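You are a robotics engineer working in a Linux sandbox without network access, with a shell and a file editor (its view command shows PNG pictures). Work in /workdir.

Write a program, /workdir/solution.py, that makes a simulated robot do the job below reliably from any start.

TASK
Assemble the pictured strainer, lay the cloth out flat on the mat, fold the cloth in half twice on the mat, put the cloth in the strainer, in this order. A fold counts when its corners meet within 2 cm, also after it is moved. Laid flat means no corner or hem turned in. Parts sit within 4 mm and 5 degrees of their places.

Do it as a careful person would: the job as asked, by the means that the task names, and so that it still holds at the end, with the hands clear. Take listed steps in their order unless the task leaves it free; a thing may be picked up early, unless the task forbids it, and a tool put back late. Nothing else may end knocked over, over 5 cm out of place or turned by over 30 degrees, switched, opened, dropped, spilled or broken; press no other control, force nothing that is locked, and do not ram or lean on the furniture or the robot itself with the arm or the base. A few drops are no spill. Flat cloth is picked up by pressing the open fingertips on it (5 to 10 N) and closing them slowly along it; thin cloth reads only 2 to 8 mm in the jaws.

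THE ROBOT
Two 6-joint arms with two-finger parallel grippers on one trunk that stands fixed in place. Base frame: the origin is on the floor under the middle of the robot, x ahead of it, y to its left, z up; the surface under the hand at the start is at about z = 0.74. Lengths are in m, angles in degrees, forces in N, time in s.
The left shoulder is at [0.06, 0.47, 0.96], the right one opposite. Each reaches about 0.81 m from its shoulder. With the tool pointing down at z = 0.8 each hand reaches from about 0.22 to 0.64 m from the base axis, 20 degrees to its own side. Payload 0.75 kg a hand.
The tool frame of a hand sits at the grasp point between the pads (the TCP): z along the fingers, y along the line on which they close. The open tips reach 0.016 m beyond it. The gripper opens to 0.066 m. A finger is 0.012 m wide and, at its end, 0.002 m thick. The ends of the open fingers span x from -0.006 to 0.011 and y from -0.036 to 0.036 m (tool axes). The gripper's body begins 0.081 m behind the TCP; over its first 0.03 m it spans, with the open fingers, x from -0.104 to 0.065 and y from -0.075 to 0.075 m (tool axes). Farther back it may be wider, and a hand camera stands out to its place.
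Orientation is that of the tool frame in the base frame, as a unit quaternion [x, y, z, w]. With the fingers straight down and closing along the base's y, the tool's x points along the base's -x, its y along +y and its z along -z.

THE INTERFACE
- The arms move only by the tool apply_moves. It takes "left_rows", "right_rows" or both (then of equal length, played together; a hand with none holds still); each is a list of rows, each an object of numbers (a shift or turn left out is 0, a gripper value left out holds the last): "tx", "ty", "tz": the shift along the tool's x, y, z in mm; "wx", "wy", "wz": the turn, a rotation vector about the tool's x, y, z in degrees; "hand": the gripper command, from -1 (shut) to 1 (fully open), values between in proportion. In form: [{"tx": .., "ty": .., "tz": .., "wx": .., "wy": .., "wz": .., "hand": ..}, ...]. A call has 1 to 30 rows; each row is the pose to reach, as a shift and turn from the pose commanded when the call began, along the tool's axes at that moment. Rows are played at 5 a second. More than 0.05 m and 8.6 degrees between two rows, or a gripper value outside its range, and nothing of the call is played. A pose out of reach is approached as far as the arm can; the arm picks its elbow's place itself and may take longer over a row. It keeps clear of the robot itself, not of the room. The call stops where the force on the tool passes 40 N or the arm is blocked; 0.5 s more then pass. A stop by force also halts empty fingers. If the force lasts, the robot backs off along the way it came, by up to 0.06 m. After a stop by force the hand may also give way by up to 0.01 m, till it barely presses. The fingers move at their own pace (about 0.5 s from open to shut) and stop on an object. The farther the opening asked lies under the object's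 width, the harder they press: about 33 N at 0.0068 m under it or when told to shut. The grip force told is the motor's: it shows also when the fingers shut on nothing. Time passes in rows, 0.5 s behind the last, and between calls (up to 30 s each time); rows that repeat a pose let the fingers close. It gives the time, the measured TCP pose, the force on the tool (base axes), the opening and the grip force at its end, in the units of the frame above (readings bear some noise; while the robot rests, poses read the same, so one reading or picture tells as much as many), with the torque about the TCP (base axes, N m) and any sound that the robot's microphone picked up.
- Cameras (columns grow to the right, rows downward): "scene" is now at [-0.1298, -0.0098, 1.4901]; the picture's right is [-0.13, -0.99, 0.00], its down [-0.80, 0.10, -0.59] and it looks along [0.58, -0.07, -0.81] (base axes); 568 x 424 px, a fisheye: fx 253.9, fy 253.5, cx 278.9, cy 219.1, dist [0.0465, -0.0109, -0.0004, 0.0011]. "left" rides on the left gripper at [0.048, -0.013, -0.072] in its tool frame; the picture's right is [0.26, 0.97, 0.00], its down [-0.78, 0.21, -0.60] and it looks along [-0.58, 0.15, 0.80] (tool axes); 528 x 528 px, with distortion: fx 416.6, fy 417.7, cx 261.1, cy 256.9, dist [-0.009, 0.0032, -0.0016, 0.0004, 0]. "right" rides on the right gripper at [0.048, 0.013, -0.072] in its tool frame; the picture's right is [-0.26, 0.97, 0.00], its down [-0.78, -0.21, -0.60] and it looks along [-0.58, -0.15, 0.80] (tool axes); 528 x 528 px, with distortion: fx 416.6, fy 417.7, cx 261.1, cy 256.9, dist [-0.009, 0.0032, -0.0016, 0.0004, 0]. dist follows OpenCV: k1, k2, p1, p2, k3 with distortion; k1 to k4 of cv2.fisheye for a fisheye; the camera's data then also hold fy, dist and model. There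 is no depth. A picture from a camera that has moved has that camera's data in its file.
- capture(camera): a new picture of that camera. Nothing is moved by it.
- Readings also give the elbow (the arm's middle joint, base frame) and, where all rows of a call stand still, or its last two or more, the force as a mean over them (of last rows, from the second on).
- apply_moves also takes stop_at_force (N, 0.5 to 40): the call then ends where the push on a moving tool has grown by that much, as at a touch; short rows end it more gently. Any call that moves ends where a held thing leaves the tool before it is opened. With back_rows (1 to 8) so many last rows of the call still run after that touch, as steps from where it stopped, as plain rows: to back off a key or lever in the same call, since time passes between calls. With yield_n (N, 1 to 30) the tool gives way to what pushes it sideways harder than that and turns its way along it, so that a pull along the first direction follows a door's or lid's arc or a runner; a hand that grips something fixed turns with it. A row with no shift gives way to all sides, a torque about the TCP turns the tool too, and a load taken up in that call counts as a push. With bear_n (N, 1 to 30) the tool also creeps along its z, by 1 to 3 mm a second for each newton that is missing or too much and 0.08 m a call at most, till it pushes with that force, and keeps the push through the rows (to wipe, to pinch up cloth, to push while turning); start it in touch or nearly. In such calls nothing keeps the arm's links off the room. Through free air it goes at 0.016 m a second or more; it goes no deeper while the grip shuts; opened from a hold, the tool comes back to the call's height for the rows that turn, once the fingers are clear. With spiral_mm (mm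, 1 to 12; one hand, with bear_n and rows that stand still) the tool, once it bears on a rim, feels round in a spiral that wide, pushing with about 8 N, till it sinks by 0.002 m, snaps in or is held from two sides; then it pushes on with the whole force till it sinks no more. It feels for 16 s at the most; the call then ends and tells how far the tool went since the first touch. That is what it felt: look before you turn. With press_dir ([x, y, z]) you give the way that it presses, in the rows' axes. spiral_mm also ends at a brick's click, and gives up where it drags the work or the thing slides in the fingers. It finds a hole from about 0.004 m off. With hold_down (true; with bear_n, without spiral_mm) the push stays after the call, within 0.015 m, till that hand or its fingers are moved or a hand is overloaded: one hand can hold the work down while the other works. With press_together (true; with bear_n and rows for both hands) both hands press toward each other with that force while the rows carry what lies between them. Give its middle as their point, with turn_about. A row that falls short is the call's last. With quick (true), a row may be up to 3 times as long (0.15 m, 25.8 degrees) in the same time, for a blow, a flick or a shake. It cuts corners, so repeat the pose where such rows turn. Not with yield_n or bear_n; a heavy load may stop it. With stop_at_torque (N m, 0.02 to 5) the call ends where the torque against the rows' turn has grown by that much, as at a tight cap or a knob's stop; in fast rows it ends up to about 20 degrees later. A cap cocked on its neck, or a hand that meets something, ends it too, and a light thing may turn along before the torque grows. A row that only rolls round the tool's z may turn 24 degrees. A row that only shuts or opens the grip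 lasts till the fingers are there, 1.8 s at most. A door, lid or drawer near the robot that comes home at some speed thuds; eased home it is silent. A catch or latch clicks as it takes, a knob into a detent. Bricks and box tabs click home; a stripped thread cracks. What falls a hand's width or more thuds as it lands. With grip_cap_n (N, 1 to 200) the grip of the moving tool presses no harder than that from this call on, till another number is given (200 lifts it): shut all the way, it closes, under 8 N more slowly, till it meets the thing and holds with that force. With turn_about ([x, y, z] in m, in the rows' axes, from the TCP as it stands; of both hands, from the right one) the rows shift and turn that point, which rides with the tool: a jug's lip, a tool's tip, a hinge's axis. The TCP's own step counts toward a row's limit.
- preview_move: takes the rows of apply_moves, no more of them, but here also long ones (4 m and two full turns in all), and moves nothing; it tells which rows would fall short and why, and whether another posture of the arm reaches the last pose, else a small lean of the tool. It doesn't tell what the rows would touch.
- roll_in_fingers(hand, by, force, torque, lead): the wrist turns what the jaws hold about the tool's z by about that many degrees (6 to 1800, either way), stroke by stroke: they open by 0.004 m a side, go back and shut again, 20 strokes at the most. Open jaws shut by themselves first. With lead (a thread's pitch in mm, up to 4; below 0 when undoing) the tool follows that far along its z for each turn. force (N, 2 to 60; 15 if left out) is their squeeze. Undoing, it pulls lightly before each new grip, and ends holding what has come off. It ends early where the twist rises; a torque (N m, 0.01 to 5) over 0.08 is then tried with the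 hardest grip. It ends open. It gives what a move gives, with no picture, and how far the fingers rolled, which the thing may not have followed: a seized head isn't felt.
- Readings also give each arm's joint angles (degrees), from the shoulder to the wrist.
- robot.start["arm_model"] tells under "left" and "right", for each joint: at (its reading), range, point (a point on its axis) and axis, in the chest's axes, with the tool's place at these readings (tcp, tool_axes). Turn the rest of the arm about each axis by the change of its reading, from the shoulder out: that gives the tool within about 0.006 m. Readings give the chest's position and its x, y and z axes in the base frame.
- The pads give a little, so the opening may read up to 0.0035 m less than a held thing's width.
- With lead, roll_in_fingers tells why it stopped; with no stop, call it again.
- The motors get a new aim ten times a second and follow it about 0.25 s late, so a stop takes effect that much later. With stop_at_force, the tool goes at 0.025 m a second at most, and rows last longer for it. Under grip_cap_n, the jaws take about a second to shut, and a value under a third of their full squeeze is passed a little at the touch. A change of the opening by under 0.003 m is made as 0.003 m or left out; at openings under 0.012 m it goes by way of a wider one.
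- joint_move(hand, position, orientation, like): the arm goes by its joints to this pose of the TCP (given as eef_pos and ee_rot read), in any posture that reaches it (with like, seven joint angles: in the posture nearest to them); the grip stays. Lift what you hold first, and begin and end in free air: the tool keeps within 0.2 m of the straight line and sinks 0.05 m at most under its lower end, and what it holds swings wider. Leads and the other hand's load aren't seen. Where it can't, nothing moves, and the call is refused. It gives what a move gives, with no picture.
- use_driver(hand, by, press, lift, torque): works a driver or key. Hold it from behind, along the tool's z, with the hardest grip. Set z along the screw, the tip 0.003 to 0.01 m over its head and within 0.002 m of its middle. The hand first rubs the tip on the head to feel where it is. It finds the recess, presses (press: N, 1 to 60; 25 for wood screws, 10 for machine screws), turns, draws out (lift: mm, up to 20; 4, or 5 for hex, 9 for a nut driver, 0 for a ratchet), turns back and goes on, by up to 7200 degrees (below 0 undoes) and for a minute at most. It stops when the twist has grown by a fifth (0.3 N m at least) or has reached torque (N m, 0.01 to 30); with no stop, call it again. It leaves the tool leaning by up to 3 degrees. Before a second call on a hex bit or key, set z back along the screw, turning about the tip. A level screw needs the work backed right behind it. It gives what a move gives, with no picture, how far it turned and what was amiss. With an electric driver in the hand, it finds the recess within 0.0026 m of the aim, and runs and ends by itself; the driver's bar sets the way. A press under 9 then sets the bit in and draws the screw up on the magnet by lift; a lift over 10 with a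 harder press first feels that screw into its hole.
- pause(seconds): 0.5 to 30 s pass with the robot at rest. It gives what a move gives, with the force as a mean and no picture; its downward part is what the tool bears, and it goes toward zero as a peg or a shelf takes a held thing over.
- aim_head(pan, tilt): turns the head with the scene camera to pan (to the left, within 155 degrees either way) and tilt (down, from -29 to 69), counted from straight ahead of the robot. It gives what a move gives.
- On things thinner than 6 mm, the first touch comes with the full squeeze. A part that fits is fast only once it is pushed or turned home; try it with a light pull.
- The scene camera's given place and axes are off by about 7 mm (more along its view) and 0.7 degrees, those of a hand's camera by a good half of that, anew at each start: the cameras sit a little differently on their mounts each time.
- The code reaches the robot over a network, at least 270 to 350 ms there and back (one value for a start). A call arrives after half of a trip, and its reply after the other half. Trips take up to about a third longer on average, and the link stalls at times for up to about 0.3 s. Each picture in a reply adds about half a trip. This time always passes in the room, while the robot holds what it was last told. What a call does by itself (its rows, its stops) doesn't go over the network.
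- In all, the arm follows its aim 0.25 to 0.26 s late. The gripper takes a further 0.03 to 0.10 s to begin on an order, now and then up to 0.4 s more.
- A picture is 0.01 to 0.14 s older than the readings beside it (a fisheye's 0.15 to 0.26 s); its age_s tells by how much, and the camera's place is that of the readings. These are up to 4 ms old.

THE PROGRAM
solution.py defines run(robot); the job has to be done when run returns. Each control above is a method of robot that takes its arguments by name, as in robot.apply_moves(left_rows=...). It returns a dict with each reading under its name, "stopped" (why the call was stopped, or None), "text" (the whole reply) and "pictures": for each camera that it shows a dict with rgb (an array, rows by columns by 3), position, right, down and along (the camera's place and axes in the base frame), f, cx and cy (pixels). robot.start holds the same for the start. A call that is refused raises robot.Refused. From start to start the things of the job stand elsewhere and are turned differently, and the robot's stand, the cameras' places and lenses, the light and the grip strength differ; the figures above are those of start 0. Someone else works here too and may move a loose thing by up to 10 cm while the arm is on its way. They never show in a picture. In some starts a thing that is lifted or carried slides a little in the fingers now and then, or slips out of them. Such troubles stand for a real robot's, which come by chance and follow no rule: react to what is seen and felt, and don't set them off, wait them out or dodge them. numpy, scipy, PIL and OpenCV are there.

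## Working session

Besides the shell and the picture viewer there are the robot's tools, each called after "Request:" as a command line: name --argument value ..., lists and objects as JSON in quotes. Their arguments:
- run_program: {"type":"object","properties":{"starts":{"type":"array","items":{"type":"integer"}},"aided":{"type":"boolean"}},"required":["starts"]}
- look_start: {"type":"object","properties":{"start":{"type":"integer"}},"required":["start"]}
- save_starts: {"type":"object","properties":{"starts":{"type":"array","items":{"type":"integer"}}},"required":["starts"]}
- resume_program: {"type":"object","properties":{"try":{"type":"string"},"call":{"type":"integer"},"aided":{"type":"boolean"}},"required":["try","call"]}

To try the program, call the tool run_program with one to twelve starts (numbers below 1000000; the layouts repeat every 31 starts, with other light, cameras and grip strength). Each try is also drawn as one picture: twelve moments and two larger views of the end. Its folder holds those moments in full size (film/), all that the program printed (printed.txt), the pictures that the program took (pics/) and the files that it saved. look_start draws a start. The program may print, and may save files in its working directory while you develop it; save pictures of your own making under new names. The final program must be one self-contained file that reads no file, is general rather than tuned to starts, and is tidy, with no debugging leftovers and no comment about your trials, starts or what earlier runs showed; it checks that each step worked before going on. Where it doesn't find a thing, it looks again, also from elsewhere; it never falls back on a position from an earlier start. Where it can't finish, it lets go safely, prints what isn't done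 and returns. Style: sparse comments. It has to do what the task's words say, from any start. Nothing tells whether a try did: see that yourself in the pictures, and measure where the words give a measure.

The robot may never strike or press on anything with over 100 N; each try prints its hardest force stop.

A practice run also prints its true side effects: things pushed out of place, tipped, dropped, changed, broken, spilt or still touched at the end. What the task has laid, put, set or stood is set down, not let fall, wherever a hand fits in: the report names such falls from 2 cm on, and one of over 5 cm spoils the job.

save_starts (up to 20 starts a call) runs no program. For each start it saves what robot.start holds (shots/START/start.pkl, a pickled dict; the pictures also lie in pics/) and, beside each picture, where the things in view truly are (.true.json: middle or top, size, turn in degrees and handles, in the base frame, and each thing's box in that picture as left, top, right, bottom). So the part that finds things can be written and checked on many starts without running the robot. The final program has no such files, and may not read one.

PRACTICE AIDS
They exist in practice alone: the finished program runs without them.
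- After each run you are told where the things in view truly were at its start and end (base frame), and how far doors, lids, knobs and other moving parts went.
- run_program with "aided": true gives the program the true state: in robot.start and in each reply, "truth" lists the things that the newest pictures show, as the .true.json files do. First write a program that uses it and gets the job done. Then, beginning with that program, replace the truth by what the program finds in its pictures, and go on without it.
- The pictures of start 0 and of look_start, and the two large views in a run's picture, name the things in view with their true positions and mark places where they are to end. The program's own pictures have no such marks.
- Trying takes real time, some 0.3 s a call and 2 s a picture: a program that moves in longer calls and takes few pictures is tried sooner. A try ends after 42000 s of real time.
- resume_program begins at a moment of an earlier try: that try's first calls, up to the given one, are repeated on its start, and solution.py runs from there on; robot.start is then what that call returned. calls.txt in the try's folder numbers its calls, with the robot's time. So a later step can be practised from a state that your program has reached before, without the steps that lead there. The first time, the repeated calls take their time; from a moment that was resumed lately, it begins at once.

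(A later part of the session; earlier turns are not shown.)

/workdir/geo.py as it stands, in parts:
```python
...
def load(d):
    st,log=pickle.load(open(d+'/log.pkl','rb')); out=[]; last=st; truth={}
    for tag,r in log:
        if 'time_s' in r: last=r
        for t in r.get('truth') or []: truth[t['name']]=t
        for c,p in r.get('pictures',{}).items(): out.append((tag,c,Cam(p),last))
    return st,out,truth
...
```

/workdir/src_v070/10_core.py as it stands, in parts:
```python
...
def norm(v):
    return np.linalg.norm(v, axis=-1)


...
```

View /workdir/v/a.png

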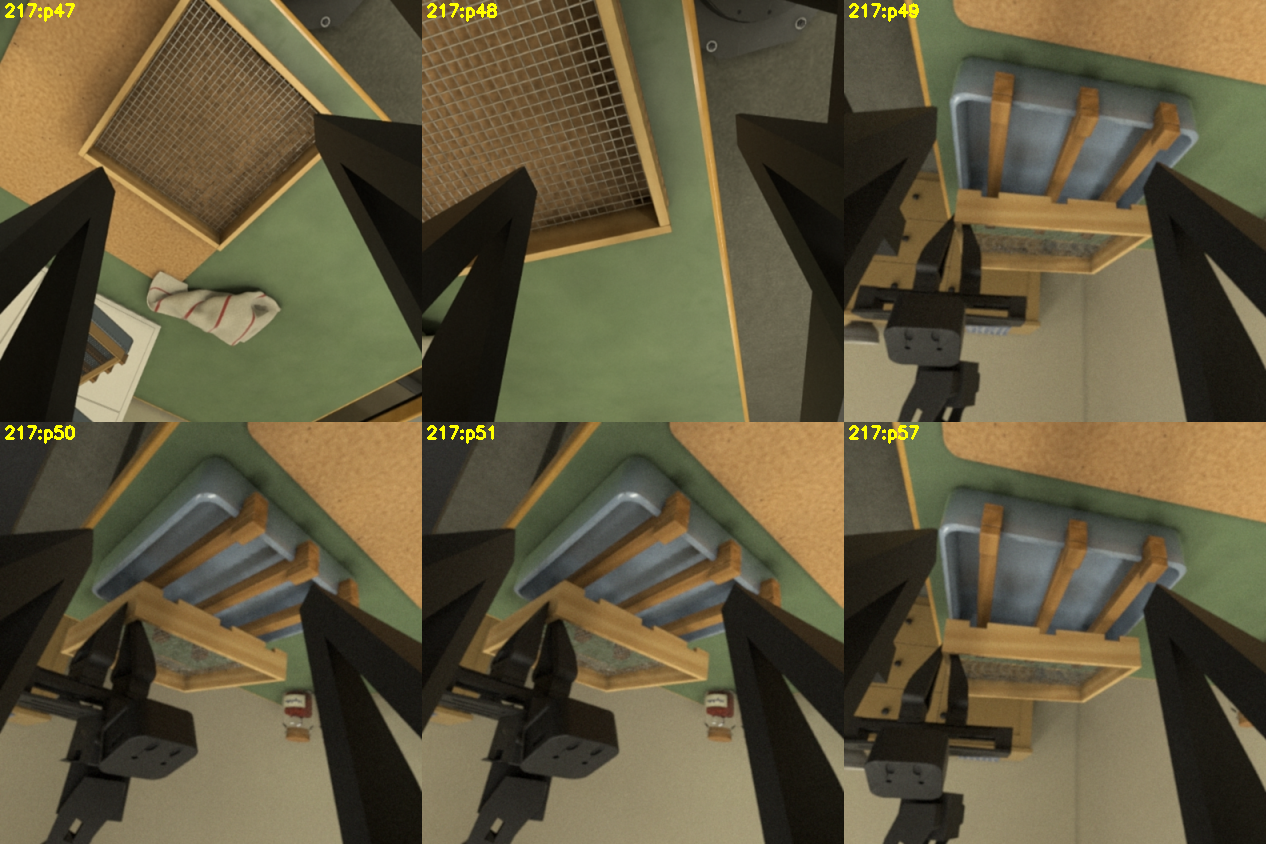

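```bash
cd /workdir && python3 - <<'E'
import pickle,numpy as np,glob
for d in sorted(glob.glob('runs/0[0-7]*')):
    try: s,calls,notes=pickle.load(open(d+'/log.pkl','rb'))
    except Exception: continue
    n=0; last={}; prev=None
    for name,k,r in calls:
        if isinstance(r,str): continue
        n+=1
        if 'time_s' not in r: continue
        now={}
        for nm in ('strainer','cloth','mat','stoneware dish'):
            t=[x for x in (r.get('truth') or []) if x['name']==nm]
            if t: now[nm]=np.array(t[0].get('centre',t[0].get('top')))
        for nm,c in now.items():
            if nm in last and prev and n-last[nm][1]<=2 and np.linalg.norm(c-last[nm][0])>0.025 and min(r['left_width'],r['right_width'],prev['left_width'],prev['right_width'])>0.02 and (nm!='cloth' or min(r['left_eef_pos'][2],r['right_eef_pos'][2],prev['left_eef_pos'][2],prev['right_eef_pos'][2])>0.8):
                print(d[5:],n,round(r['time_s']),nm,last[nm][0],c,[ (prev[a+'_eef_pos'],r[a+'_eef_pos']) for a in('left','right') if a+'_rows' in k])
            last[nm]=c,n
        prev=r
E
sed -n 1,400p src/20_arm.py | sed -n '150,378p'
```

```text
009_start6 320 596 strainer [ 0.434 -0.479  0.821] [ 0.421 -0.527  0.803] [([0.3429, -0.4109, 0.8322], [0.3116, -0.4207, 0.9394])]
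009_start8 165 285 strainer [0.39  0.    0.762] [ 0.379 -0.053  0.762] [([0.2815, 0.0099, 0.8809], [0.2793, 0.0077, 0.8151])]
013_start6 24 543 strainer [ 0.398 -0.376  0.809] [ 0.374 -0.702  0.809] [([0.3011, 0.1247, 0.7632], [0.3991, 0.5465, 0.8721]), ([0.2931, -0.1526, 0.7697], [0.3525, -0.5612, 0.8622])]
013_start6 24 543 stoneware dish [ 0.398 -0.375  0.765] [ 0.373 -0.701  0.765] [([0.3011, 0.1247, 0.7632], [0.3991, 0.5465, 0.8721]), ([0.2931, -0.1526, 0.7697], [0.3525, -0.5612, 0.8622])]
014_start4 25 517 strainer [ 0.397 -0.277  0.809] [ 0.379 -0.595  0.813] [([0.3014, 0.143, 0.768], [0.4014, 0.5693, 0.8681]), ([0.3175, -0.1048, 0.7696], [0.3628, -0.5547, 0.8661])]
014_start4 25 517 stoneware dish [ 0.398 -0.276  0.765] [ 0.38  -0.592  0.765] [([0.3014, 0.143, 0.768], [0.4014, 0.5693, 0.8681]), ([0.3175, -0.1048, 0.7696], [0.3628, -0.5547, 0.8661])]
018_start1 238 396 strainer [0.381 0.416 0.758] [0.382 0.451 0.758] [([0.3706, 0.4996, 0.811], [0.3703, 0.4999, 0.807])]
018_start10 218 376 strainer [0.389 0.314 0.758] [0.425 0.399 0.758] [([0.2853, 0.3108, 0.8706], [0.2841, 0.313, 0.8034])]
019_start7 173 266 strainer [0.385 0.282 0.758] [0.378 0.34  0.758] [([0.3734, 0.3825, 0.8733], [0.3707, 0.3823, 0.8078])]
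020_start0 51 102 strainer [0.355 0.646 0.724] [0.331 0.659 0.693] [([0.2599, 0.6135, 0.7728], [0.2632, 0.614, 0.8128])]
020_start0 52 104 strainer [0.331 0.659 0.693] [0.292 0.632 0.159] [([0.2632, 0.614, 0.8128], [0.2627, 0.6127, 0.8825])]
020_start0 53 107 strainer [0.292 0.632 0.159] [0.183 0.603 0.108] [([0.2627, 0.6127, 0.8825], [0.3354, 0.5567, 0.9798])]
020_start10 52 104 strainer [0.363 0.652 0.686] [0.595 0.366 0.185] [([0.2681, 0.6254, 0.811], [0.2684, 0.6224, 0.8801])]
020_start10 53 107 strainer [0.595 0.366 0.185] [0.47  0.199 0.018] [([0.2684, 0.6224, 0.8801], [0.343, 0.5594, 0.979])]
020_start3 54 108 strainer [0.334 0.638 0.71 ] [0.347 0.686 0.387] [([0.2567, 0.602, 0.8124], [0.2558, 0.5987, 0.8821])]
020_start3 55 111 strainer [0.347 0.686 0.387] [0.589 0.783 0.018] [([0.2558, 0.5987, 0.8821], [0.331, 0.5577, 0.9787])]
020_start4 45 89 strainer [0.381 0.453 0.758] [0.393 0.498 0.758] [([0.2765, 0.4413, 0.8722], [0.2749, 0.4393, 0.8055])]
020_start5 53 108 strainer [0.333 0.684 0.683] [0.277 0.662 0.174] [([0.2556, 0.6289, 0.7681], [0.2558, 0.6322, 0.8085])]
020_start5 54 109 strainer [0.277 0.662 0.174] [0.465 0.41  0.018] [([0.2558, 0.6322, 0.8085], [0.2554, 0.6349, 0.8789])]
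020_start6 50 102 strainer [0.37  0.613 0.758] [0.32  0.681 0.547] [([0.2679, 0.6244, 0.7675], [0.2716, 0.6269, 0.8095])]
020_start6 51 103 strainer [0.32  0.681 0.547] [0.213 0.593 0.109] [([0.2716, 0.6269, 0.8095], [0.272, 0.6249, 0.8807])]
020_start6 294 696 cloth [0.44  0.015 1.024] [0.455 0.022 0.763] [([0.432, -0.0067, 1.1224], [0.4017, 0.0103, 1.1805])]
021_start1 8 13 strainer [0.381 0.395 0.758] [0.382 0.454 0.758] [([0.2767, 0.3843, 0.8722], [0.2772, 0.3872, 0.8072])]
021_start9 8 13 strainer [0.392 0.32  0.758] [0.372 0.361 0.758] [([0.2873, 0.3233, 0.8716], [0.287, 0.3238, 0.8063])]
021_start9 9 15 strainer [0.372 0.361 0.758] [0.358 0.388 0.758] [([0.287, 0.3238, 0.8063], [0.2875, 0.3247, 0.7702])]
024_start4 9 14 strainer [0.379 0.469 0.758] [0.371 0.545 0.758] [([0.2778, 0.4401, 0.8082], [0.2764, 0.441, 0.8055])]
027_start3 8 14 strainer [0.378 0.307 0.758] [0.365 0.364 0.758] [([0.2735, 0.3003, 0.873], [0.2739, 0.2994, 0.8069])]
031_start3 8 14 strainer [0.378 0.307 0.758] [0.363 0.356 0.758] [([0.2735, 0.3003, 0.873], [0.2736, 0.3002, 0.8078])]
031_start3 9 15 strainer [0.363 0.356 0.758] [0.35  0.395 0.758] [([0.2736, 0.3002, 0.8078], [0.2742, 0.3002, 0.8053])]
031_start5 8 14 strainer [0.372 0.295 0.758] [0.397 0.349 0.758] [([0.2766, 0.306, 0.8699], [0.2725, 0.3019, 0.8053])]
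034_start1 141 235 strainer [0.381 0.395 0.758] [0.339 0.45  0.758] [([0.368, 0.496, 0.8727], [0.369, 0.4962, 0.8057])]
035_start13 168 296 strainer [0.388 0.343 0.758] [0.383 0.404 0.758] [([0.383, 0.4471, 0.8756], [0.3801, 0.4473, 0.8081])]
036_start1 146 244 strainer [0.381 0.395 0.758] [0.35  0.433 0.758] [([0.3687, 0.495, 0.8691], [0.371, 0.4978, 0.8046])]
036_start14 163 285 strainer [0.388 0.007 0.762] [0.419 0.016 0.762] [([0.2805, 0.0107, 0.8781], [0.2811, 0.0097, 0.8135])]
036_start14 164 287 strainer [0.419 0.016 0.762] [0.483 0.035 0.762] [([0.2811, 0.0097, 0.8135], [0.2802, 0.0102, 0.8107])]
036_start6 156 271 strainer [ 0.388 -0.007  0.762] [ 0.392 -0.039  0.762] [([0.2899, -0.0119, 0.8881], [0.289, -0.0134, 0.8131])]
036_start6 157 272 strainer [ 0.392 -0.039  0.762] [ 0.397 -0.077  0.762] [([0.289, -0.0134, 0.8131], [0.2905, -0.0148, 0.8097])]
037_start13 186 330 strainer [0.387 0.    0.762] [0.42  0.012 0.762] [([0.2855, -0.001, 0.8733], [0.2852, -0.0013, 0.8155])]
056_start32 146 247 strainer [0.381 0.395 0.758] [0.381 0.465 0.758] [([0.3713, 0.4982, 0.871], [0.3717, 0.4983, 0.8087])]
056_start34 142 246 strainer [0.378 0.307 0.758] [0.367 0.365 0.758] [([0.2758, 0.3, 0.8725], [0.274, 0.2991, 0.8068])]
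058_start66 171 304 strainer [0.385 0.007 0.762] [0.431 0.005 0.762] [([0.2758, 0.0084, 0.8748], [0.2759, 0.0077, 0.8169])]
058_start67 222 386 strainer [0.373 0.297 0.758] [0.381 0.336 0.758] [([0.3834, 0.4028, 0.8712], [0.3823, 0.4014, 0.8071])]
058_start67 223 388 strainer [0.381 0.336 0.758] [0.393 0.389 0.758] [([0.3823, 0.4014, 0.8071], [0.3823, 0.4007, 0.8046])]
059_start101 178 305 strainer [0.388 0.    0.762] [ 0.421 -0.006  0.762] [([0.2817, 0.0076, 0.8809], [0.2811, 0.0077, 0.8166])]
059_start101 179 306 strainer [ 0.421 -0.006  0.762] [ 0.468 -0.016  0.762] [([0.2811, 0.0077, 0.8166], [0.2793, 0.0083, 0.8117])]
061_start156 138 228 strainer [0.378 0.418 0.758] [0.367 0.49  0.758] [([0.3692, 0.4986, 0.8074], [0.3692, 0.499, 0.7715])]
061_start166 151 258 strainer [0.38  0.384 0.758] [0.362 0.477 0.758] [([0.3724, 0.4873, 0.8712], [0.3712, 0.487, 0.8068])]
062_start165 203 358 strainer [ 0.389 -0.006  0.762] [ 0.382 -0.062  0.762] [([0.2847, -0.0006, 0.8153], [0.2843, -0.0011, 0.8119])]
070_start217 199 344 strainer [0.388 0.003 0.762] [ 0.389 -0.081  0.762] [([0.2843, -0.0002, 0.8809], [0.2846, -0.0005, 0.8139])]
070_start223 140 241 strainer [0.375 0.322 0.758] [0.401 0.391 0.758] [([0.3856, 0.4256, 0.8709], [0.3868, 0.4259, 0.8056])]
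        return pose(target - ray * distance - R @ self.mount[:3, 3], R)


class Rig:
    """The robot: both arms, in true poses, and the cameras."""

    def __init__(self, robot):
        self.robot = robot
        self.left, self.right = self.arms = Arm('left', robot.start), Arm('right', robot.start)
        self.scene_error = np.zeros(6)
        self.scene_balance = np.ones(3)
        self.stopped = None
        self.holding = []

    def other(self, arm):
        return self.right if arm is self.left else self.left

    def take(self, reply):
        for arm in self.arms:
            arm.read(reply)
        self.stopped = reply['stopped'] or next((line for line in reply['text'].splitlines() if 'out of reach' in line), None)

    def look(self, arm=None):
        """A picture of the arm's hand camera, or of the scene camera."""
        name = arm.name if arm else 'scene'
        picture = self.robot.capture(camera=name)['pictures'][name]
        if arm is None:
            view = View(picture, self.scene_balance)
            view.T = nudged(view.given, self.scene_error)
        else:
            view = View(picture, arm.balance, arm.fingers)
            q = arm.solve(view.given @ inverse(arm.given_mount), arm.q)
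            view.q = arm.q = arm.q if q is None else q
            view.T = arm.tool() @ arm.mount
        view.arm = arm
        dbg_view(view)  # DBG
        return view

    def rise(self, arm, height, width=None):
        """Straight up, drawing in toward the shoulder if the arm would not reach."""
        T = arm.tool(arm.goal)
        for inward in np.arange(0, 0.2, 0.01):
            goal = arm.drawn_in(shifted(T, UP * height), inward)
            if arm.reach(goal, arm.goal) is not None:
                return self.move(arm, goal, step=0.025, width=width)

    def vantage(self, arm, target, yaw, lean, distance, pixel_row):
        """The reachable pose nearest to the wanted one from which the hand camera sees the target, or None."""
        for extra in (0, 4, 8, 12, 16, 20, 24, 28, 32, 36, 40, 45, 50, -8, -16, -24):
            R = arm.leaned_out(tool_down(yaw, lean), target, extra)
            T = arm.viewpoint(target, R, distance + 0.002 * max(extra, 0), pixel_row)
            if T[2, 3] > SAFE_HEIGHT and arm.reach(T, margin=4) is not None and self.way({arm: T}):
                return T

    def look_at(self, arm, target, yaw, lean, distance, pixel_row=-0.1):
        """A list with the picture from that vantage, if there is one."""
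        T = self.vantage(arm, target, yaw, lean, distance, pixel_row)
        if T is None:
            return []
        self.go({arm: T})
        return [self.look(arm)]

    def rest(self, seconds):
        self.take(self.robot.pause(seconds=seconds))

    def sync(self, arm, q):
        """Go to q by a joint move, after which the commanded pose is known."""
        arm.way, arm.bias = np.sign(q - arm.q), np.zeros(6)
        aim = arm.command(q, np.zeros(3))
        T = arm.chain(aim)[0]
        with contextlib.suppress(self.robot.Refused):
            self.take(self.robot.joint_move(hand=arm.name, position=T[:3, 3].tolist(),
                                            orientation=Rotation.from_matrix(T[:3, :3]).as_quat().tolist(),
                                            like=np.insert(np.degrees(aim), 2, 0.0).tolist()))
            arm.goal, arm.aim, arm.lost = q, aim, False

    def play(self, paths, widths=None, forces=None, **options):
        """Follow joint paths of equal length. Widths and forces may be given per arm, as one value or one per row."""
        count = len(next(iter(paths.values())))
        aims, grips = {}, {}
        for arm, path in paths.items():
            push = np.broadcast_to((forces or {}).get(arm, np.zeros(3)), (count, 3))
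            aims[arm] = [arm.aim]
            for before, q, force in zip([arm.goal] + list(path), path, push):
                arm.way = np.where(np.abs(q - before) > np.radians(0.03), np.sign(q - before), arm.way)
                aims[arm].append(arm.command(q, force))
            if (widths or {}).get(arm) is not None:
                grips[arm] = np.broadcast_to(widths[arm], count)
            arm.goal = path[-1]
        rows = []
        for i in range(count):
            steps = [difference(arm.chain(a[i + 1])[0], arm.chain(a[i])[0]) for arm, a in aims.items()]
            parts = int(max(max(norm(s[:3]) / 0.048, np.degrees(norm(s[3:])) / 8.3) for s in steps)) + 1
            rows += [(i, {arm: a[i] + (a[i + 1] - a[i]) * k / parts for arm, a in aims.items()})
                     for k in range(1, parts + 1)]
        for first in range(0, len(rows), 30):
            batch = rows[first:first + 30]
            call = {arm.name + '_rows': [self.row(arm, row[arm], grips[arm][i] if arm in grips else None)
                                         for i, row in batch] for arm in paths}
            self.take(self.robot.apply_moves(**call, **options))
            for arm in paths:
                arm.aim = batch[-1][1][arm]
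            dbg_play(self, paths, forces, first + 30 >= len(rows))  # DBG
            if self.stopped:
                for arm in paths:
                    arm.goal, arm.lost, arm.bias = arm.q, True, np.zeros(6)
                    arm.aim = arm.command(arm.q, np.zeros(3))
                return False
        return True

    @staticmethod
    def row(arm, aim, width):
        step = inverse(arm.chain(arm.aim)[0]) @ arm.chain(aim)[0]
        values = np.r_[step[:3, 3] * 1000, np.degrees(rotvec(step[:3, :3]))]
        row = dict(zip(('tx', 'ty', 'tz', 'wx', 'wy', 'wz'), values.tolist()))
        if width is not None:
            row['hand'] = float(np.clip(2 * width / FULL_OPEN - 1, -1, 1))
        return row

    @staticmethod
    def lines(routes, step, begin=None):
        """Joint paths along straight lines through each arm's poses, all arms passing them together."""
        paths = {arm: [begin[arm] if begin else arm.goal] for arm in routes}
        for leg in zip(*routes.values()):
            starts = [arm.tool(paths[arm][-1]) for arm in routes]
            moves = [difference(T, S) for T, S in zip(leg, starts)]
            count = int(max(max(norm(m[:3]) / step, np.degrees(norm(m[3:])) / 7) for m in moves)) + 1
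            for arm, S, m in zip(routes, starts, moves):
                for k in range(1, count + 1):
                    T = nudged(S, m * k / count)
                    detours = (D for d in np.arange(0, 0.08, 0.003) for D in (arm.drawn_in(T, d), shifted(T, [d / 2, 0, 0])))
                    q = next((q for q in (arm.reach(D, paths[arm][-1], margin=0) for D in detours) if q is not None), None)
                    if q is None or np.abs(q - paths[arm][-1]).max() > 1:
                        raise Failed(f'the {arm.name} arm does not reach its way')
                    paths[arm].append(q)
        return {arm: path[1:] for arm, path in paths.items()}

    def follow(self, routes, step=0.035, **options):
        for arm, route in routes.items():
            arm.bias = arm.bias * np.exp(-norm(route[-1][:3, 3] - arm.tool(arm.goal)[:3, 3]) / 0.1)
        return self.play(self.lines(routes, step), **options)

    def move(self, arm, *poses, step=0.035, width=None, force=np.zeros(3), **options):
        return self.follow({arm: poses}, step, widths={arm: width}, forces={arm: force}, **options)

    def travel(self, goals, widths=None):
        """Free moves by the joints, for hands that are above the things on the table."""
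        paths = {}
        for arm, T in goals.items():
            q = arm.reach(T, margin=0)
            if q is None:
                raise Failed(f'the {arm.name} arm does not reach its goal')
            if arm.lost:
                self.sync(arm, arm.q)
            paths[arm], arm.bias = q, np.zeros(6)
        count = 1
        for arm, q in paths.items():
            marks = [arm.tool(arm.goal + (q - arm.goal) * t) for t in np.linspace(0, 1, 9)]
            moves = np.array([difference(b, a) for a, b in zip(marks, marks[1:])])
            count = max(count, int(8 * max(norm(moves[:, :3]).max() / 0.044, np.degrees(norm(moves[:, 3:]).max()) / 7.8)) + 1)
        return self.play({arm: np.linspace(arm.goal, q, count + 1)[1:] for arm, q in paths.items()},
                         widths if isinstance(widths, dict) else dict.fromkeys(paths, widths))

    def way(self, goals):
        """Stages of free moves to the goals in which the arms keep apart, or None."""
        def apart(stages):
            joints = [{arm: arm.goal for arm in self.arms}]
            for stage in stages:
                joints.append(joints[-1] | {arm: arm.reach(T, margin=0) for arm, T in stage.items()})
            return all(q is not None for qs in joints for q in qs.values()) and all(
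                arm_gap({arm: a[arm] + (b[arm] - a[arm]) * t for arm in a}) > least
                for a, b in zip(joints, joints[1:]) for t in np.linspace(0.1, 1, 12))

        least = min(0.008, arm_gap({arm: arm.goal for arm in self.arms}))
        free = [arm for arm in self.arms if arm not in self.holding]
        back = {arm: shifted(arm.tool(arm.goal), [0, 0.09 * arm.side, 0.01]) for arm in free}
        short = {arm: shifted(T, [0, 0.09 * arm.side, 0.01]) for arm, T in goals.items()}
        parked = {arm: self.parked(arm) for arm in free}
        ways = [[goals], [short, goals], [back, goals], [back, short, goals], [parked, goals], [back, parked, goals],
                [parked, short, goals]]
        return next(filter(apart, ways), None)

    def go(self, goals, widths=FULL_OPEN):
        """Free moves at a safe height; a free arm makes room."""
        for _ in range(3):
            for arm in self.arms:
                if arm not in self.holding and tips(arm.tool())[2] < SAFE_HEIGHT - 0.025:
                    self.rise(arm, SAFE_HEIGHT - tips(arm.tool(arm.goal))[2])
            way = self.way(goals)
            dbg('NO WAY') if not way else None  # DBG
            if way and all(self.travel(stage, widths) for stage in way):
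                return
            for arm in set(self.arms) - set(self.holding):
                with contextlib.suppress(Failed):
                    self.move(arm, shifted(arm.tool(arm.goal), [0, 0.05 * arm.side, 0]))
        raise Failed('the hands are in each other\'s way')

    def settle(self, arms, tolerance=0.001, turn_tolerance=0.5, tries=4):
        """Correct what sag and friction have left between the arms and their goals."""
        for _ in range(tries):
            off = [arm for arm in arms if not self.arrived(arm, tolerance, turn_tolerance)]
            if not off:
                return True
            for arm in off:
                error = arm.goal - arm.q
                error[np.abs(error) < np.radians([0.05, 0.05, 0.05, 0.12, 0.08, 0.25])] = 0
                arm.way = np.where(error * arm.way > 0, arm.way, np.where(error == 0, arm.way, np.sign(error) * 0.9))
                arm.bias = arm.bias + 0.7 * np.clip(error, -0.04, 0.04)
            self.play({arm: [arm.goal] for arm in off})
        return all(self.arrived(arm, tolerance, turn_tolerance) for arm in arms)

    @staticmethod
    def arrived(arm, tolerance, turn_tolerance):
        error = difference(arm.tool(arm.goal), arm.tool())
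        return norm(error[:3]) < tolerance and np.degrees(norm(error[3:])) < turn_tolerance

    def grip(self, arms, width, force=np.zeros(3), **options):
        return self.play({arm: [arm.goal] for arm in arms}, {arm: width for arm in arms},
                         {arm: force for arm in arms}, **options)

    @staticmethod
    def parked(arm):
        return pose([0.34, 0.56 * arm.side, 0.98], tool_down(0))

    def park(self, *arms):
        away = [arm for arm in arms or self.arms if norm(difference(arm.tool(), self.parked(arm))) > 0.05 or arm.width < 0.06]
        if away:
            self.go({arm: self.parked(arm) for arm in away})
```

```bash
cd /workdir && cat src/15_shapes.py | sed -n 1,110p; sed -n 95,213p src/10_core.py
```

```text
# ---------------------------------------------------------------- fitting shapes to pictures

class Shape:
    """A rigid thing made of boxes (low corner, high corner; mm), with points along their edges."""

    def __init__(self, boxes, feature, keep=None, spacing=6):
        self.boxes = np.array(boxes, float) / 1000
        self.feature = feature
        points, tangents = [], []
        for box in self.boxes:
            for axis, ends in itertools.product(range(3), itertools.product((0, 1), repeat=2)):
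                length = box[1, axis] - box[0, axis]
                count = int(length * 1000 / (spacing if length > 0.04 else 3))
                edge = np.tile(box[np.insert(ends, axis, 0), range(3)], (count, 1))
                edge[:, axis] += (np.arange(count) + 0.5) * length / max(count, 1)
                points.append(edge)
                tangents.append(np.tile(np.eye(3)[axis], (count, 1)))
        points, tangents = np.concatenate(points), np.concatenate(tangents)
        kept = np.ones(len(points), bool) if keep is None else keep(points * 1000)
        self.points, self.tangents = points[kept], tangents[kept]

    def depth(self, T, eye, targets):
        """How far along the rays from the eye to the targets the thing is met (1 is at the target)."""
        origin = apply(inverse(T), eye)
        rays = apply(inverse(T), targets) - origin
        t = (self.boxes - origin)[None] / np.where(np.abs(rays) < 1e-9, 1e-9, rays)[:, None, None]
        enter, leave = t.min(2).max(2), t.max(2).min(2)
        return np.where((enter < leave) & (leave > 0), enter, np.inf).min(1)

    def outline(self, view, T, others=()):
        """The edge points on the visible silhouette: their indices, pixels and outward pixel normals."""
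        P = apply(T, self.points)
        side = unit(np.cross(self.tangents @ T[:3, :3].T, P - view.eye)) * 0.0005
        a, b = (np.isfinite(self.depth(T, view.eye, P + s * side)) for s in (1, -1))
        on = a != b
        P, side, tangents = P[on], (side * np.where(a, -1, 1)[:, None])[on], self.tangents[on] @ T[:3, :3].T
        beyond = P + side * norm(P - view.eye)[:, None] / view.f[0] * 5000
        free = ~np.isfinite(self.depth(T, view.eye, beyond))
        for shape, S in others:
            free &= shape.depth(S, view.eye, beyond) > (99 if shape.feature is self.feature else 1)
            free &= shape.depth(S, view.eye, P - side) > 1
        pixels = view.project(P)
        normals = unit(view.project(P + 0.001 * tangents) - pixels)[:, ::-1] * [1, -1]
        normals *= np.sign(((view.project(P + side) - pixels) * normals).sum(1))[:, None]
        free &= view.sample(~view.hidden, pixels) > 0.99
        return np.flatnonzero(on)[free], pixels[free], normals[free]

    def edges(self, view, T, reach, others=(), innermost=False):
        """Where the outline is seen, up to reach (m) away: points, pixels, normals, and which sought and found run along y."""
        chosen, pixels, normals = self.outline(view, T, others)
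        points, lengthwise = self.points[chosen], self.tangents[chosen, 1] > 0
        half = 1.5 if view.fisheye else 2.5
        reach = max(1.5, reach * view.f[0] / norm(T[:3, 3] - view.eye))
        k = int(2 * half)
        steps = np.arange(-int(2 * reach) - k, int(2 * reach) + k + 1) / 2
        line = pixels[:, None] + normals[:, None] * steps[None, :, None]
        value = view.sample(self.feature(view), line)
        bad = view.sample(view.hidden | view.dark, line, 1) > 0.5
        if innermost:
            value = np.minimum.accumulate(np.where(bad, 1, value), 1)
        drop = np.where(bad[:, :-2 * k] | bad[:, 2 * k:], 0, value[:, :-2 * k] - value[:, 2 * k:])
        drop += 0.3 * (value[:, k - 1:-k - 1] - value[:, k + 1:len(steps) - k + 1]) * (drop > 0)
        best = np.argmax(drop * (1 - 0.4 * (steps[k:-k] / reach) ** 2), 1)
        index = np.arange(len(points))
        window = line[index[:, None], best[:, None] + np.arange(2 * k + 1)]
        colour = np.stack([view.sample(view.rgb[..., c], window) for c in range(3)], -1)
        contrast = colour[:, 0] - colour[:, -1]
        share = ((colour - colour[:, -1:]) * contrast[:, None]).sum(2) / ((contrast ** 2).sum(1)[:, None] + 1)
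        found = window[:, 0] + normals * (np.clip(share, 0, 1).sum(1) / 2 - 0.25)[:, None]
        good = drop[index, best] > 0.45
        clear = ~bad[:, len(steps) // 2 - k] & ~bad[:, len(steps) // 2 + k]
        return points[good], found[good], normals[good], lengthwise[clear | good], lengthwise[good]

    def distance(self, T, points):
        own = apply(inverse(T), points)[:, None]
        return norm(np.maximum(np.maximum(self.boxes[:, 0] - own, own - self.boxes[:, 1]), 0)).min()


def fit(shapes, views, T, spread, reaches=(0.012, 0.006, 0.003, 0.002), others=()):
    """The pose near T that matches the views, and the share of the outline that agrees with it both ways."""
    spread, x = np.asarray(spread, float), np.zeros(6)
    pairs = list(itertools.product(shapes, views))

    def residuals(x):
        S = nudged(T, x * spread)
        return np.concatenate([misfit(view, S, edges) for (_, view), edges in zip(pairs, seen)]) / 1.5

    for reach in reaches:
        seen = [shape.edges(view, nudged(T, x * spread), reach, others) for shape, view in pairs]
        x = least_squares(residuals, x, max(0.5, reach * 250), 3)
    sought, found = (np.concatenate([edges[k] for edges in seen]) for k in (3, 4))
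    found = found[np.abs(residuals(x)) < 1]
    agree = min((found == way).sum() / max(6, (sought == way).sum()) for way in (False, True))
    dbg_fit(pairs, nudged(T, x * spread), seen, agree)  # DBG
    return nudged(T, x * spread), agree


def search(plan, image, bands, angles):
    """Best score and angle in each cell for a pattern of bands (weight, from and to |x|, from and to |y|; mm)."""
    size = int(np.hypot(max(b[2] for b in bands), max(b[4] for b in bands)) / 1000 / plan.step) + 1
    grid = np.stack(np.mgrid[-size:size + 1, -size:size + 1], -1) * plan.step * 1000
    scores = []
    for angle in angles:
        x, y = np.abs(grid @ spin(angle)[:2, :2]).transpose(2, 0, 1)
        masks = [(x >= x0) & (x <= x1) & (y >= y0) & (y <= y1) for _, x0, x1, y0, y1 in bands]
        kernel = sum(band[0] * mask / mask.sum() for band, mask in zip(bands, masks))
        scores.append(cv2.filter2D(np.float32(image), -1, np.float32(kernel), borderType=cv2.BORDER_CONSTANT))
    return np.max(scores, 0), np.asarray(angles)[np.argmax(scores, 0)]



def tool_down(yaw, lean=0.0, lean_heading=None):
    """Fingers down, the hand camera looking along yaw; the tips then swung by lean toward lean_heading."""
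    axis = np.cross(toward(yaw if lean_heading is None else lean_heading), UP)
    return turn(axis * np.radians(lean)) @ spin(yaw) @ np.diag([-1.0, 1.0, -1.0])


def least_squares(residuals, x, scale=1.0, steps=5):
    """Gauss-Newton with Cauchy weights; x is in units of its prior spread about zero."""
    x = np.array(x, float)
    for _ in range(steps):
        r = residuals(x)
        J = np.stack([(residuals(x + 1e-3 * e) - r) / 1e-3 for e in np.eye(len(x))], 1)
        w = 1 / (1 + (r / scale) ** 2)
        x -= np.linalg.solve(J.T @ (J * w[:, None]) + np.eye(len(x)), J.T @ (w * r) + x)
    return x


def disc(radius):
    size = 2 * int(round(radius)) + 1
    return cv2.getStructuringElement(cv2.MORPH_ELLIPSE, (size, size))


def blur(image, sigma):
    return cv2.GaussianBlur(np.asarray(image, np.float32), (0, 0), sigma)


# ---------------------------------------------------------------- pictures

class View:
    """One picture with its lens, its pose T and colour features."""

    def __init__(self, picture, balance, hidden=None):
        self.raw = np.asarray(picture['rgb'])[..., :3]
        axes = np.array([picture['right'], picture['down'], picture['along']]).T
        self.given = self.T = pose(picture['position'], orthonormal(axes))
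        self.f = np.array([picture['f'], picture.get('fy', picture['f'])])
        self.c = np.array([picture['cx'], picture['cy']])
        self.dist = np.array(picture['dist'], float)
        self.fisheye = picture['model'] == 'fisheye'
        self.hidden = np.zeros(self.raw.shape[:2], bool) if hidden is None else hidden
        self.develop(balance)

    def develop(self, balance):
        self.rgb = self.raw.astype(np.float32) * np.float32(balance)
        logs = np.log(blur(self.rgb, 0.5 if self.fisheye else 0.8) + 4)
        self.red = logs[..., 0] - logs[..., 1]
        self.blue = logs[..., 2] - logs[..., 1]
        self.light = logs[..., 1]
        self.dark = self.raw.max(2) < 55
        self.clipped = np.clip((blur(np.float32(self.raw[..., 0]), 0.8) - 240) / 12, 0, 1)

    @property
    def eye(self):
        return self.T[:3, 3]

    def project(self, points):
        X = (np.asarray(points, float) - self.eye) @ self.T[:3, :3]
        d = self.dist
        if self.fisheye:
            r = np.hypot(X[..., 0], X[..., 1]) + 1e-12
            t = np.arctan2(r, X[..., 2])
            gain = t * np.polyval([d[3], d[2], d[1], d[0], 1], t * t) / r
            return X[..., :2] * gain[..., None] * self.f + self.c
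        z = np.maximum(X[..., 2], 1e-3)
        x, y = X[..., 0] / z, X[..., 1] / z
        r2 = np.minimum(x * x + y * y, 2)
        k = np.polyval([d[4], d[1], d[0], 1], r2)
        u = x * k + 2 * d[2] * x * y + d[3] * (r2 + 2 * x * x)
        v = y * k + 2 * d[3] * x * y + d[2] * (r2 + 2 * y * y)
        return np.stack([u, v], -1) * self.f + self.c

    def own_rays(self, pixels):
        K = np.array([[self.f[0], 0, self.c[0]], [0, self.f[1], self.c[1]], [0, 0, 1]])
        undistort = cv2.fisheye.undistortPoints if self.fisheye else cv2.undistortPoints
        flat = undistort(np.asarray(pixels, float).reshape(-1, 1, 2), K, self.dist).reshape(-1, 2)
        return np.c_[flat, np.ones(len(flat))]

    def land(self, own_rays, z):
        rays = own_rays @ self.T[:3, :3].T
        return self.eye + rays * ((z - self.eye[2]) / rays[:, 2])[:, None]

    @staticmethod
    def sample(image, pixels, outside=0.0):
        return map_coordinates(np.asarray(image, np.float32), [pixels[..., 1], pixels[..., 0]], order=1, cval=outside)


class Plan:
    """A level grid onto which pictures are mapped; rows run along x, columns along y."""

    def __init__(self, centre, half_x, half_y, step):
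        self.step = step
        self.origin = np.array([centre[0] - half_x, centre[1] - half_y])
        self.z = centre[2]
        self.shape = (int(round(2 * half_x / step)) + 1, int(round(2 * half_y / step)) + 1)
        self.points = self.place(np.stack(np.indices(self.shape), -1))

    def place(self, cells):
        xy = self.origin + np.asarray(cells) * self.step
        return np.concatenate([xy, np.full(xy.shape[:-1] + (1,), self.z)], -1)

    def cell(self, points):
        return (np.asarray(points)[..., :2] - self.origin) / self.step

    def map(self, view, *images):
        """The images on the grid, and last where the view sees it."""
        uv = view.project(self.points).astype(np.float32)
        maps = [cv2.remap(np.asarray(i, np.float32), uv, None, cv2.INTER_LINEAR) for i in images + (~view.hidden,)]
        return maps[:-1] + [maps[-1] > 0.99]

    def read(self, image, points):
        return View.sample(image, self.cell(points)[..., ::-1])

    def box(self, mask):
        """Middle, side lengths and heading of the smallest rectangle round the mask."""
        centre, size, angle = cv2.minAreaRect(np.argwhere(mask).astype(np.float32))
        return self.place(centre), np.array(size) * self.step, angle
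```

```bash
cd /workdir && grep -n "Z \|folded\|STEP\|pinched\|aim\|in sieve" runs/070_start219/dbg.txt | grep -v "Z D" | tail -52 | cut -c1-200
```

```text
187:[396 831s p70] STEP square_up
190:[408 857s p70] pinched [('left', 0.0, array([ 1.8, -2.3,  2.1])), ('right', 0.0, array([-0.3, -0.4,  0.5]))] [0, 0]
198:[416 871s p74] STEP find_strainer
202:[418 876s p75] STEP fold_once
205:[424 892s p75] pinched [('left', 0.002, array([-2.5, -0.3,  1.4])), ('right', 0.002, array([-0.5, -0.1,  1.6]))] [40, 40]
206:[427 900s p75] Z lifted held [13, -4, 4] free [6, -1, 1] h-f [5, 273, 2] h [243, 115] z [37, 38, 42, 38] most 275 [2.0, 2.0]
208:[434 914s p77] Z seen held [-4, -4, 5] free [2, 1, 1] h-f [-3, 272, 6] h [199, 114] z [6, 7, 15, 10] most 275 [66.1, 66.1]
209:[434 914s p77] folded? 1 0.5395 [274. 140. 282. 140.] 0.0041
211:[434 914s p77] STEP turn_strip
231:[452 953s p79] Z seen held [2, -5, 5] free [-1, 0, 2] h-f [-262, 75, 7] h [56, 166] z [4, 6, 15, 10] most 274 [65.8, 66.1]
232:[452 953s p79] folded? 1 0.5336 [137. 280. 137. 282.] 0.0049
234:[452 953s p79] STEP fold_again
246:[467 980s p79] Z pushed held [2, -5, 6] free [-1, -1, 2] h-f [-247, 116, 9] h [70, 200] z [4, 6, 17, 11] most 274 [44.7, 66.1]
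247:[469 983s p80] Z clamped held [5, -4, 3] free [-1, 0, 2] h-f [-240, 115, 21] h [77, 199] z [4, 6, 28, 25] most 270 [2.6, 66.1]
254:[477 995s p81] pinched [('right', 0.0, array([ 2.7, -0.3,  4.1]))] [40]
260:[487 1012s p82] pinched [('right', 0.0026, array([3.4, 0.1, 4. ]))] [46]
261:[487 1012s p82] Z both held [4, -3, 4] free [-1, 0, 2] h-f [-235, 119, 20] h [77, 198] z [4, 6, 27, 23] most 266 [2.6, 2.6]
262:[491 1020s p84] aim [0.  1.5 2. ]
263:[491 1020s p84] Z hover held [-7, 8, -5] free [-1, 0, 1] h-f [-22, -1, 36] h [290, 77] z [6, 7, 40, 45] most 43 [2.6, 2.6]
264:[493 1024s p84] Z over held [-7, 8, -5] free [-1, 0, 2] h-f [-14, -1, 25] h [298, 77] z [6, 8, 30, 35] most 31 [2.6, 2.6]
265:[495 1028s p84] Z laid held [-7, 7, -4] free [-1, -1, 1] h-f [-7, -4, 26] h [305, 88] z [6, 7, 30, 34] most 29 [2.6, 30.4]
266:[496 1029s p84] Z opened held [-11, 11, -3] free [-2, -1, 2] h-f [-8, -3, 23] h [304, 89] z [4, 6, 26, 29] most 26 [15.9, 30.4]
267:[498 1034s p84] Z released held [-4, 10, 0] free [-2, -1, 1] h-f [2, -14, 1] h [314, 78] z [3, 4, 5, 5] most 20 [15.9, 30.4]
269:[508 1050s p88] Z seen held [-4, 8, 1] free [-1, -1, 2] h-f [4, -12, 0] h [313, 77] z [1, 3, 3, 2] most 17 [66.1, 66.1]
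270:[508 1050s p88] folded? 1 0.2548 [144. 122. 141. 136.] 0.0105
271:[508 1050s p88] STEP pat
273:[517 1071s p88] pinched [('left', 0.0, array([ 2. , -2.6,  5.3]))] [0]
275:[518 1074s p88] STEP pat
277:[527 1092s p88] pinched [('left', 0.0, array([0. , 2. , 0.3]))] [0]
279:[531 1099s p90] Z seen held [-8, -1, 0] free [-1, -1, 2] h-f [12, -30, -2] h [323, 47] z [2, 4, 1, 1] most 33 [66.1, 66.1]
280:[531 1099s p90] folded? 2 0.2553 [140. 126. 139. 143.] 0.0183
281:[531 1099s p90] STEP find_strainer
285:[533 1103s p91] folded? 2 0.2553 [140. 126. 139. 143.] 0.0183
287:[533 1103s p91] STEP slide
306:[555 1143s p95] Z seen held [6, -5, 0] free [1, -1, 2] h-f [21, 21, -2] h [41, 160] z [2, 4, 1, 1] most 30 [66.1, 66.1]
307:[555 1143s p95] folded? 2 0.2563 [145. 145. 123. 138.] 0.0192
309:[555 1143s p95] STEP lift_into_sieve
322:[570 1170s p95] Z pushed held [7, -6, -5] free [1, 0, 1] h-f [17, 9, -3] h [46, 185] z [4, 5, -1, 4] most 22 [44.7, 66.1]
323:[572 1173s p96] Z clamped held [8, -11, -1] free [2, 2, 2] h-f [14, 5, 7] h [47, 185] z [6, 8, 13, 14] most 20 [4.1, 66.1]
325:[576 1189s p96] Z offered held [4, 4, -15] free [2, 3, 3] h-f [5, 15, 4] h [144, -32] z [270, 273, 268, 283] most 19 [4.1, 66.1]
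327:[578 1193s p96] Z clamped held [4, 3, -16] free [1, 3, 2] h-f [-4, 15, 3] h [145, -32] z [271, 273, 267, 283] most 19 [4.1, 3.8]
329:[583 1204s p96] Z hung held [3, -6, -13] free [-2, 2, 1] h-f [-23, 17, 3] h [179, -229] z [299, 300, 296, 309] most 34 [66.1, 3.8]
330:[584 1210s p96] Z laid held [3, 2, -11] free [-3, 3, 1] h-f [-22, 11, -14] h [55, -356] z [99, 100, 80, 91] most 32 [66.1, 3.8]
331:[585 1211s p96] Z opened held [5, 4, -9] free [-2, 2, 3] h-f [-20, 11, -22] h [57, -363] z [94, 97, 69, 78] most 34 [66.1, 15.9]
332:[587 1216s p96] Z released held [5, 4, -7] free [0, 0, 1] h-f [-17, 32, -4] h [48, -361] z [66, 67, 59, 66] most 37 [66.1, 15.9]
334:[595 1228s p100] Z seen held [5, 4, -7] free [0, 0, 1] h-f [-17, 32, -4] h [48, -361] z [66, 67, 59, 66] most 37 [66.1, 66.1]
335:[595 1228s p100] folded? 2 0.275 [156. 141. 137. 136.] 0.0164
336:[595 1228s p100] STEP pat
338:[601 1246s p100] pinched [('right', 0.0, array([1.7, 1.3, 2.2]))] [0]
340:[610 1260s p104] Z seen held [3, 7, -6] free [0, 1, 1] h-f [-23, 36, -2] h [42, -358] z [63, 64, 59, 65] most 45 [66.1, 66.1]
341:[612 1263s p105] folded? 2 0.2782 [158. 146. 136. 134.] 0.0209
342:[612 1263s p105] in sieve 0.0919 0.2782 False
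```

```bash
cd /workdir && python3 an89.py 6 0.11 first 070 && cp v/a.png v/b.png && python3 an89.py 6 0.11 packet 070 && cp v/a.png v/c.png && python3 an89.py 6 0.11 end 070 && python3 -c "
import cv2,numpy as np
im=np.vstack([cv2.imread(f'v/{k}.png') for k in 'bca']); cv2.imwrite('v/a.png',cv2.resize(im,None,fx=.8,fy=.8,interpolation=cv2.INTER_AREA))"
```

```text
(no output)
```

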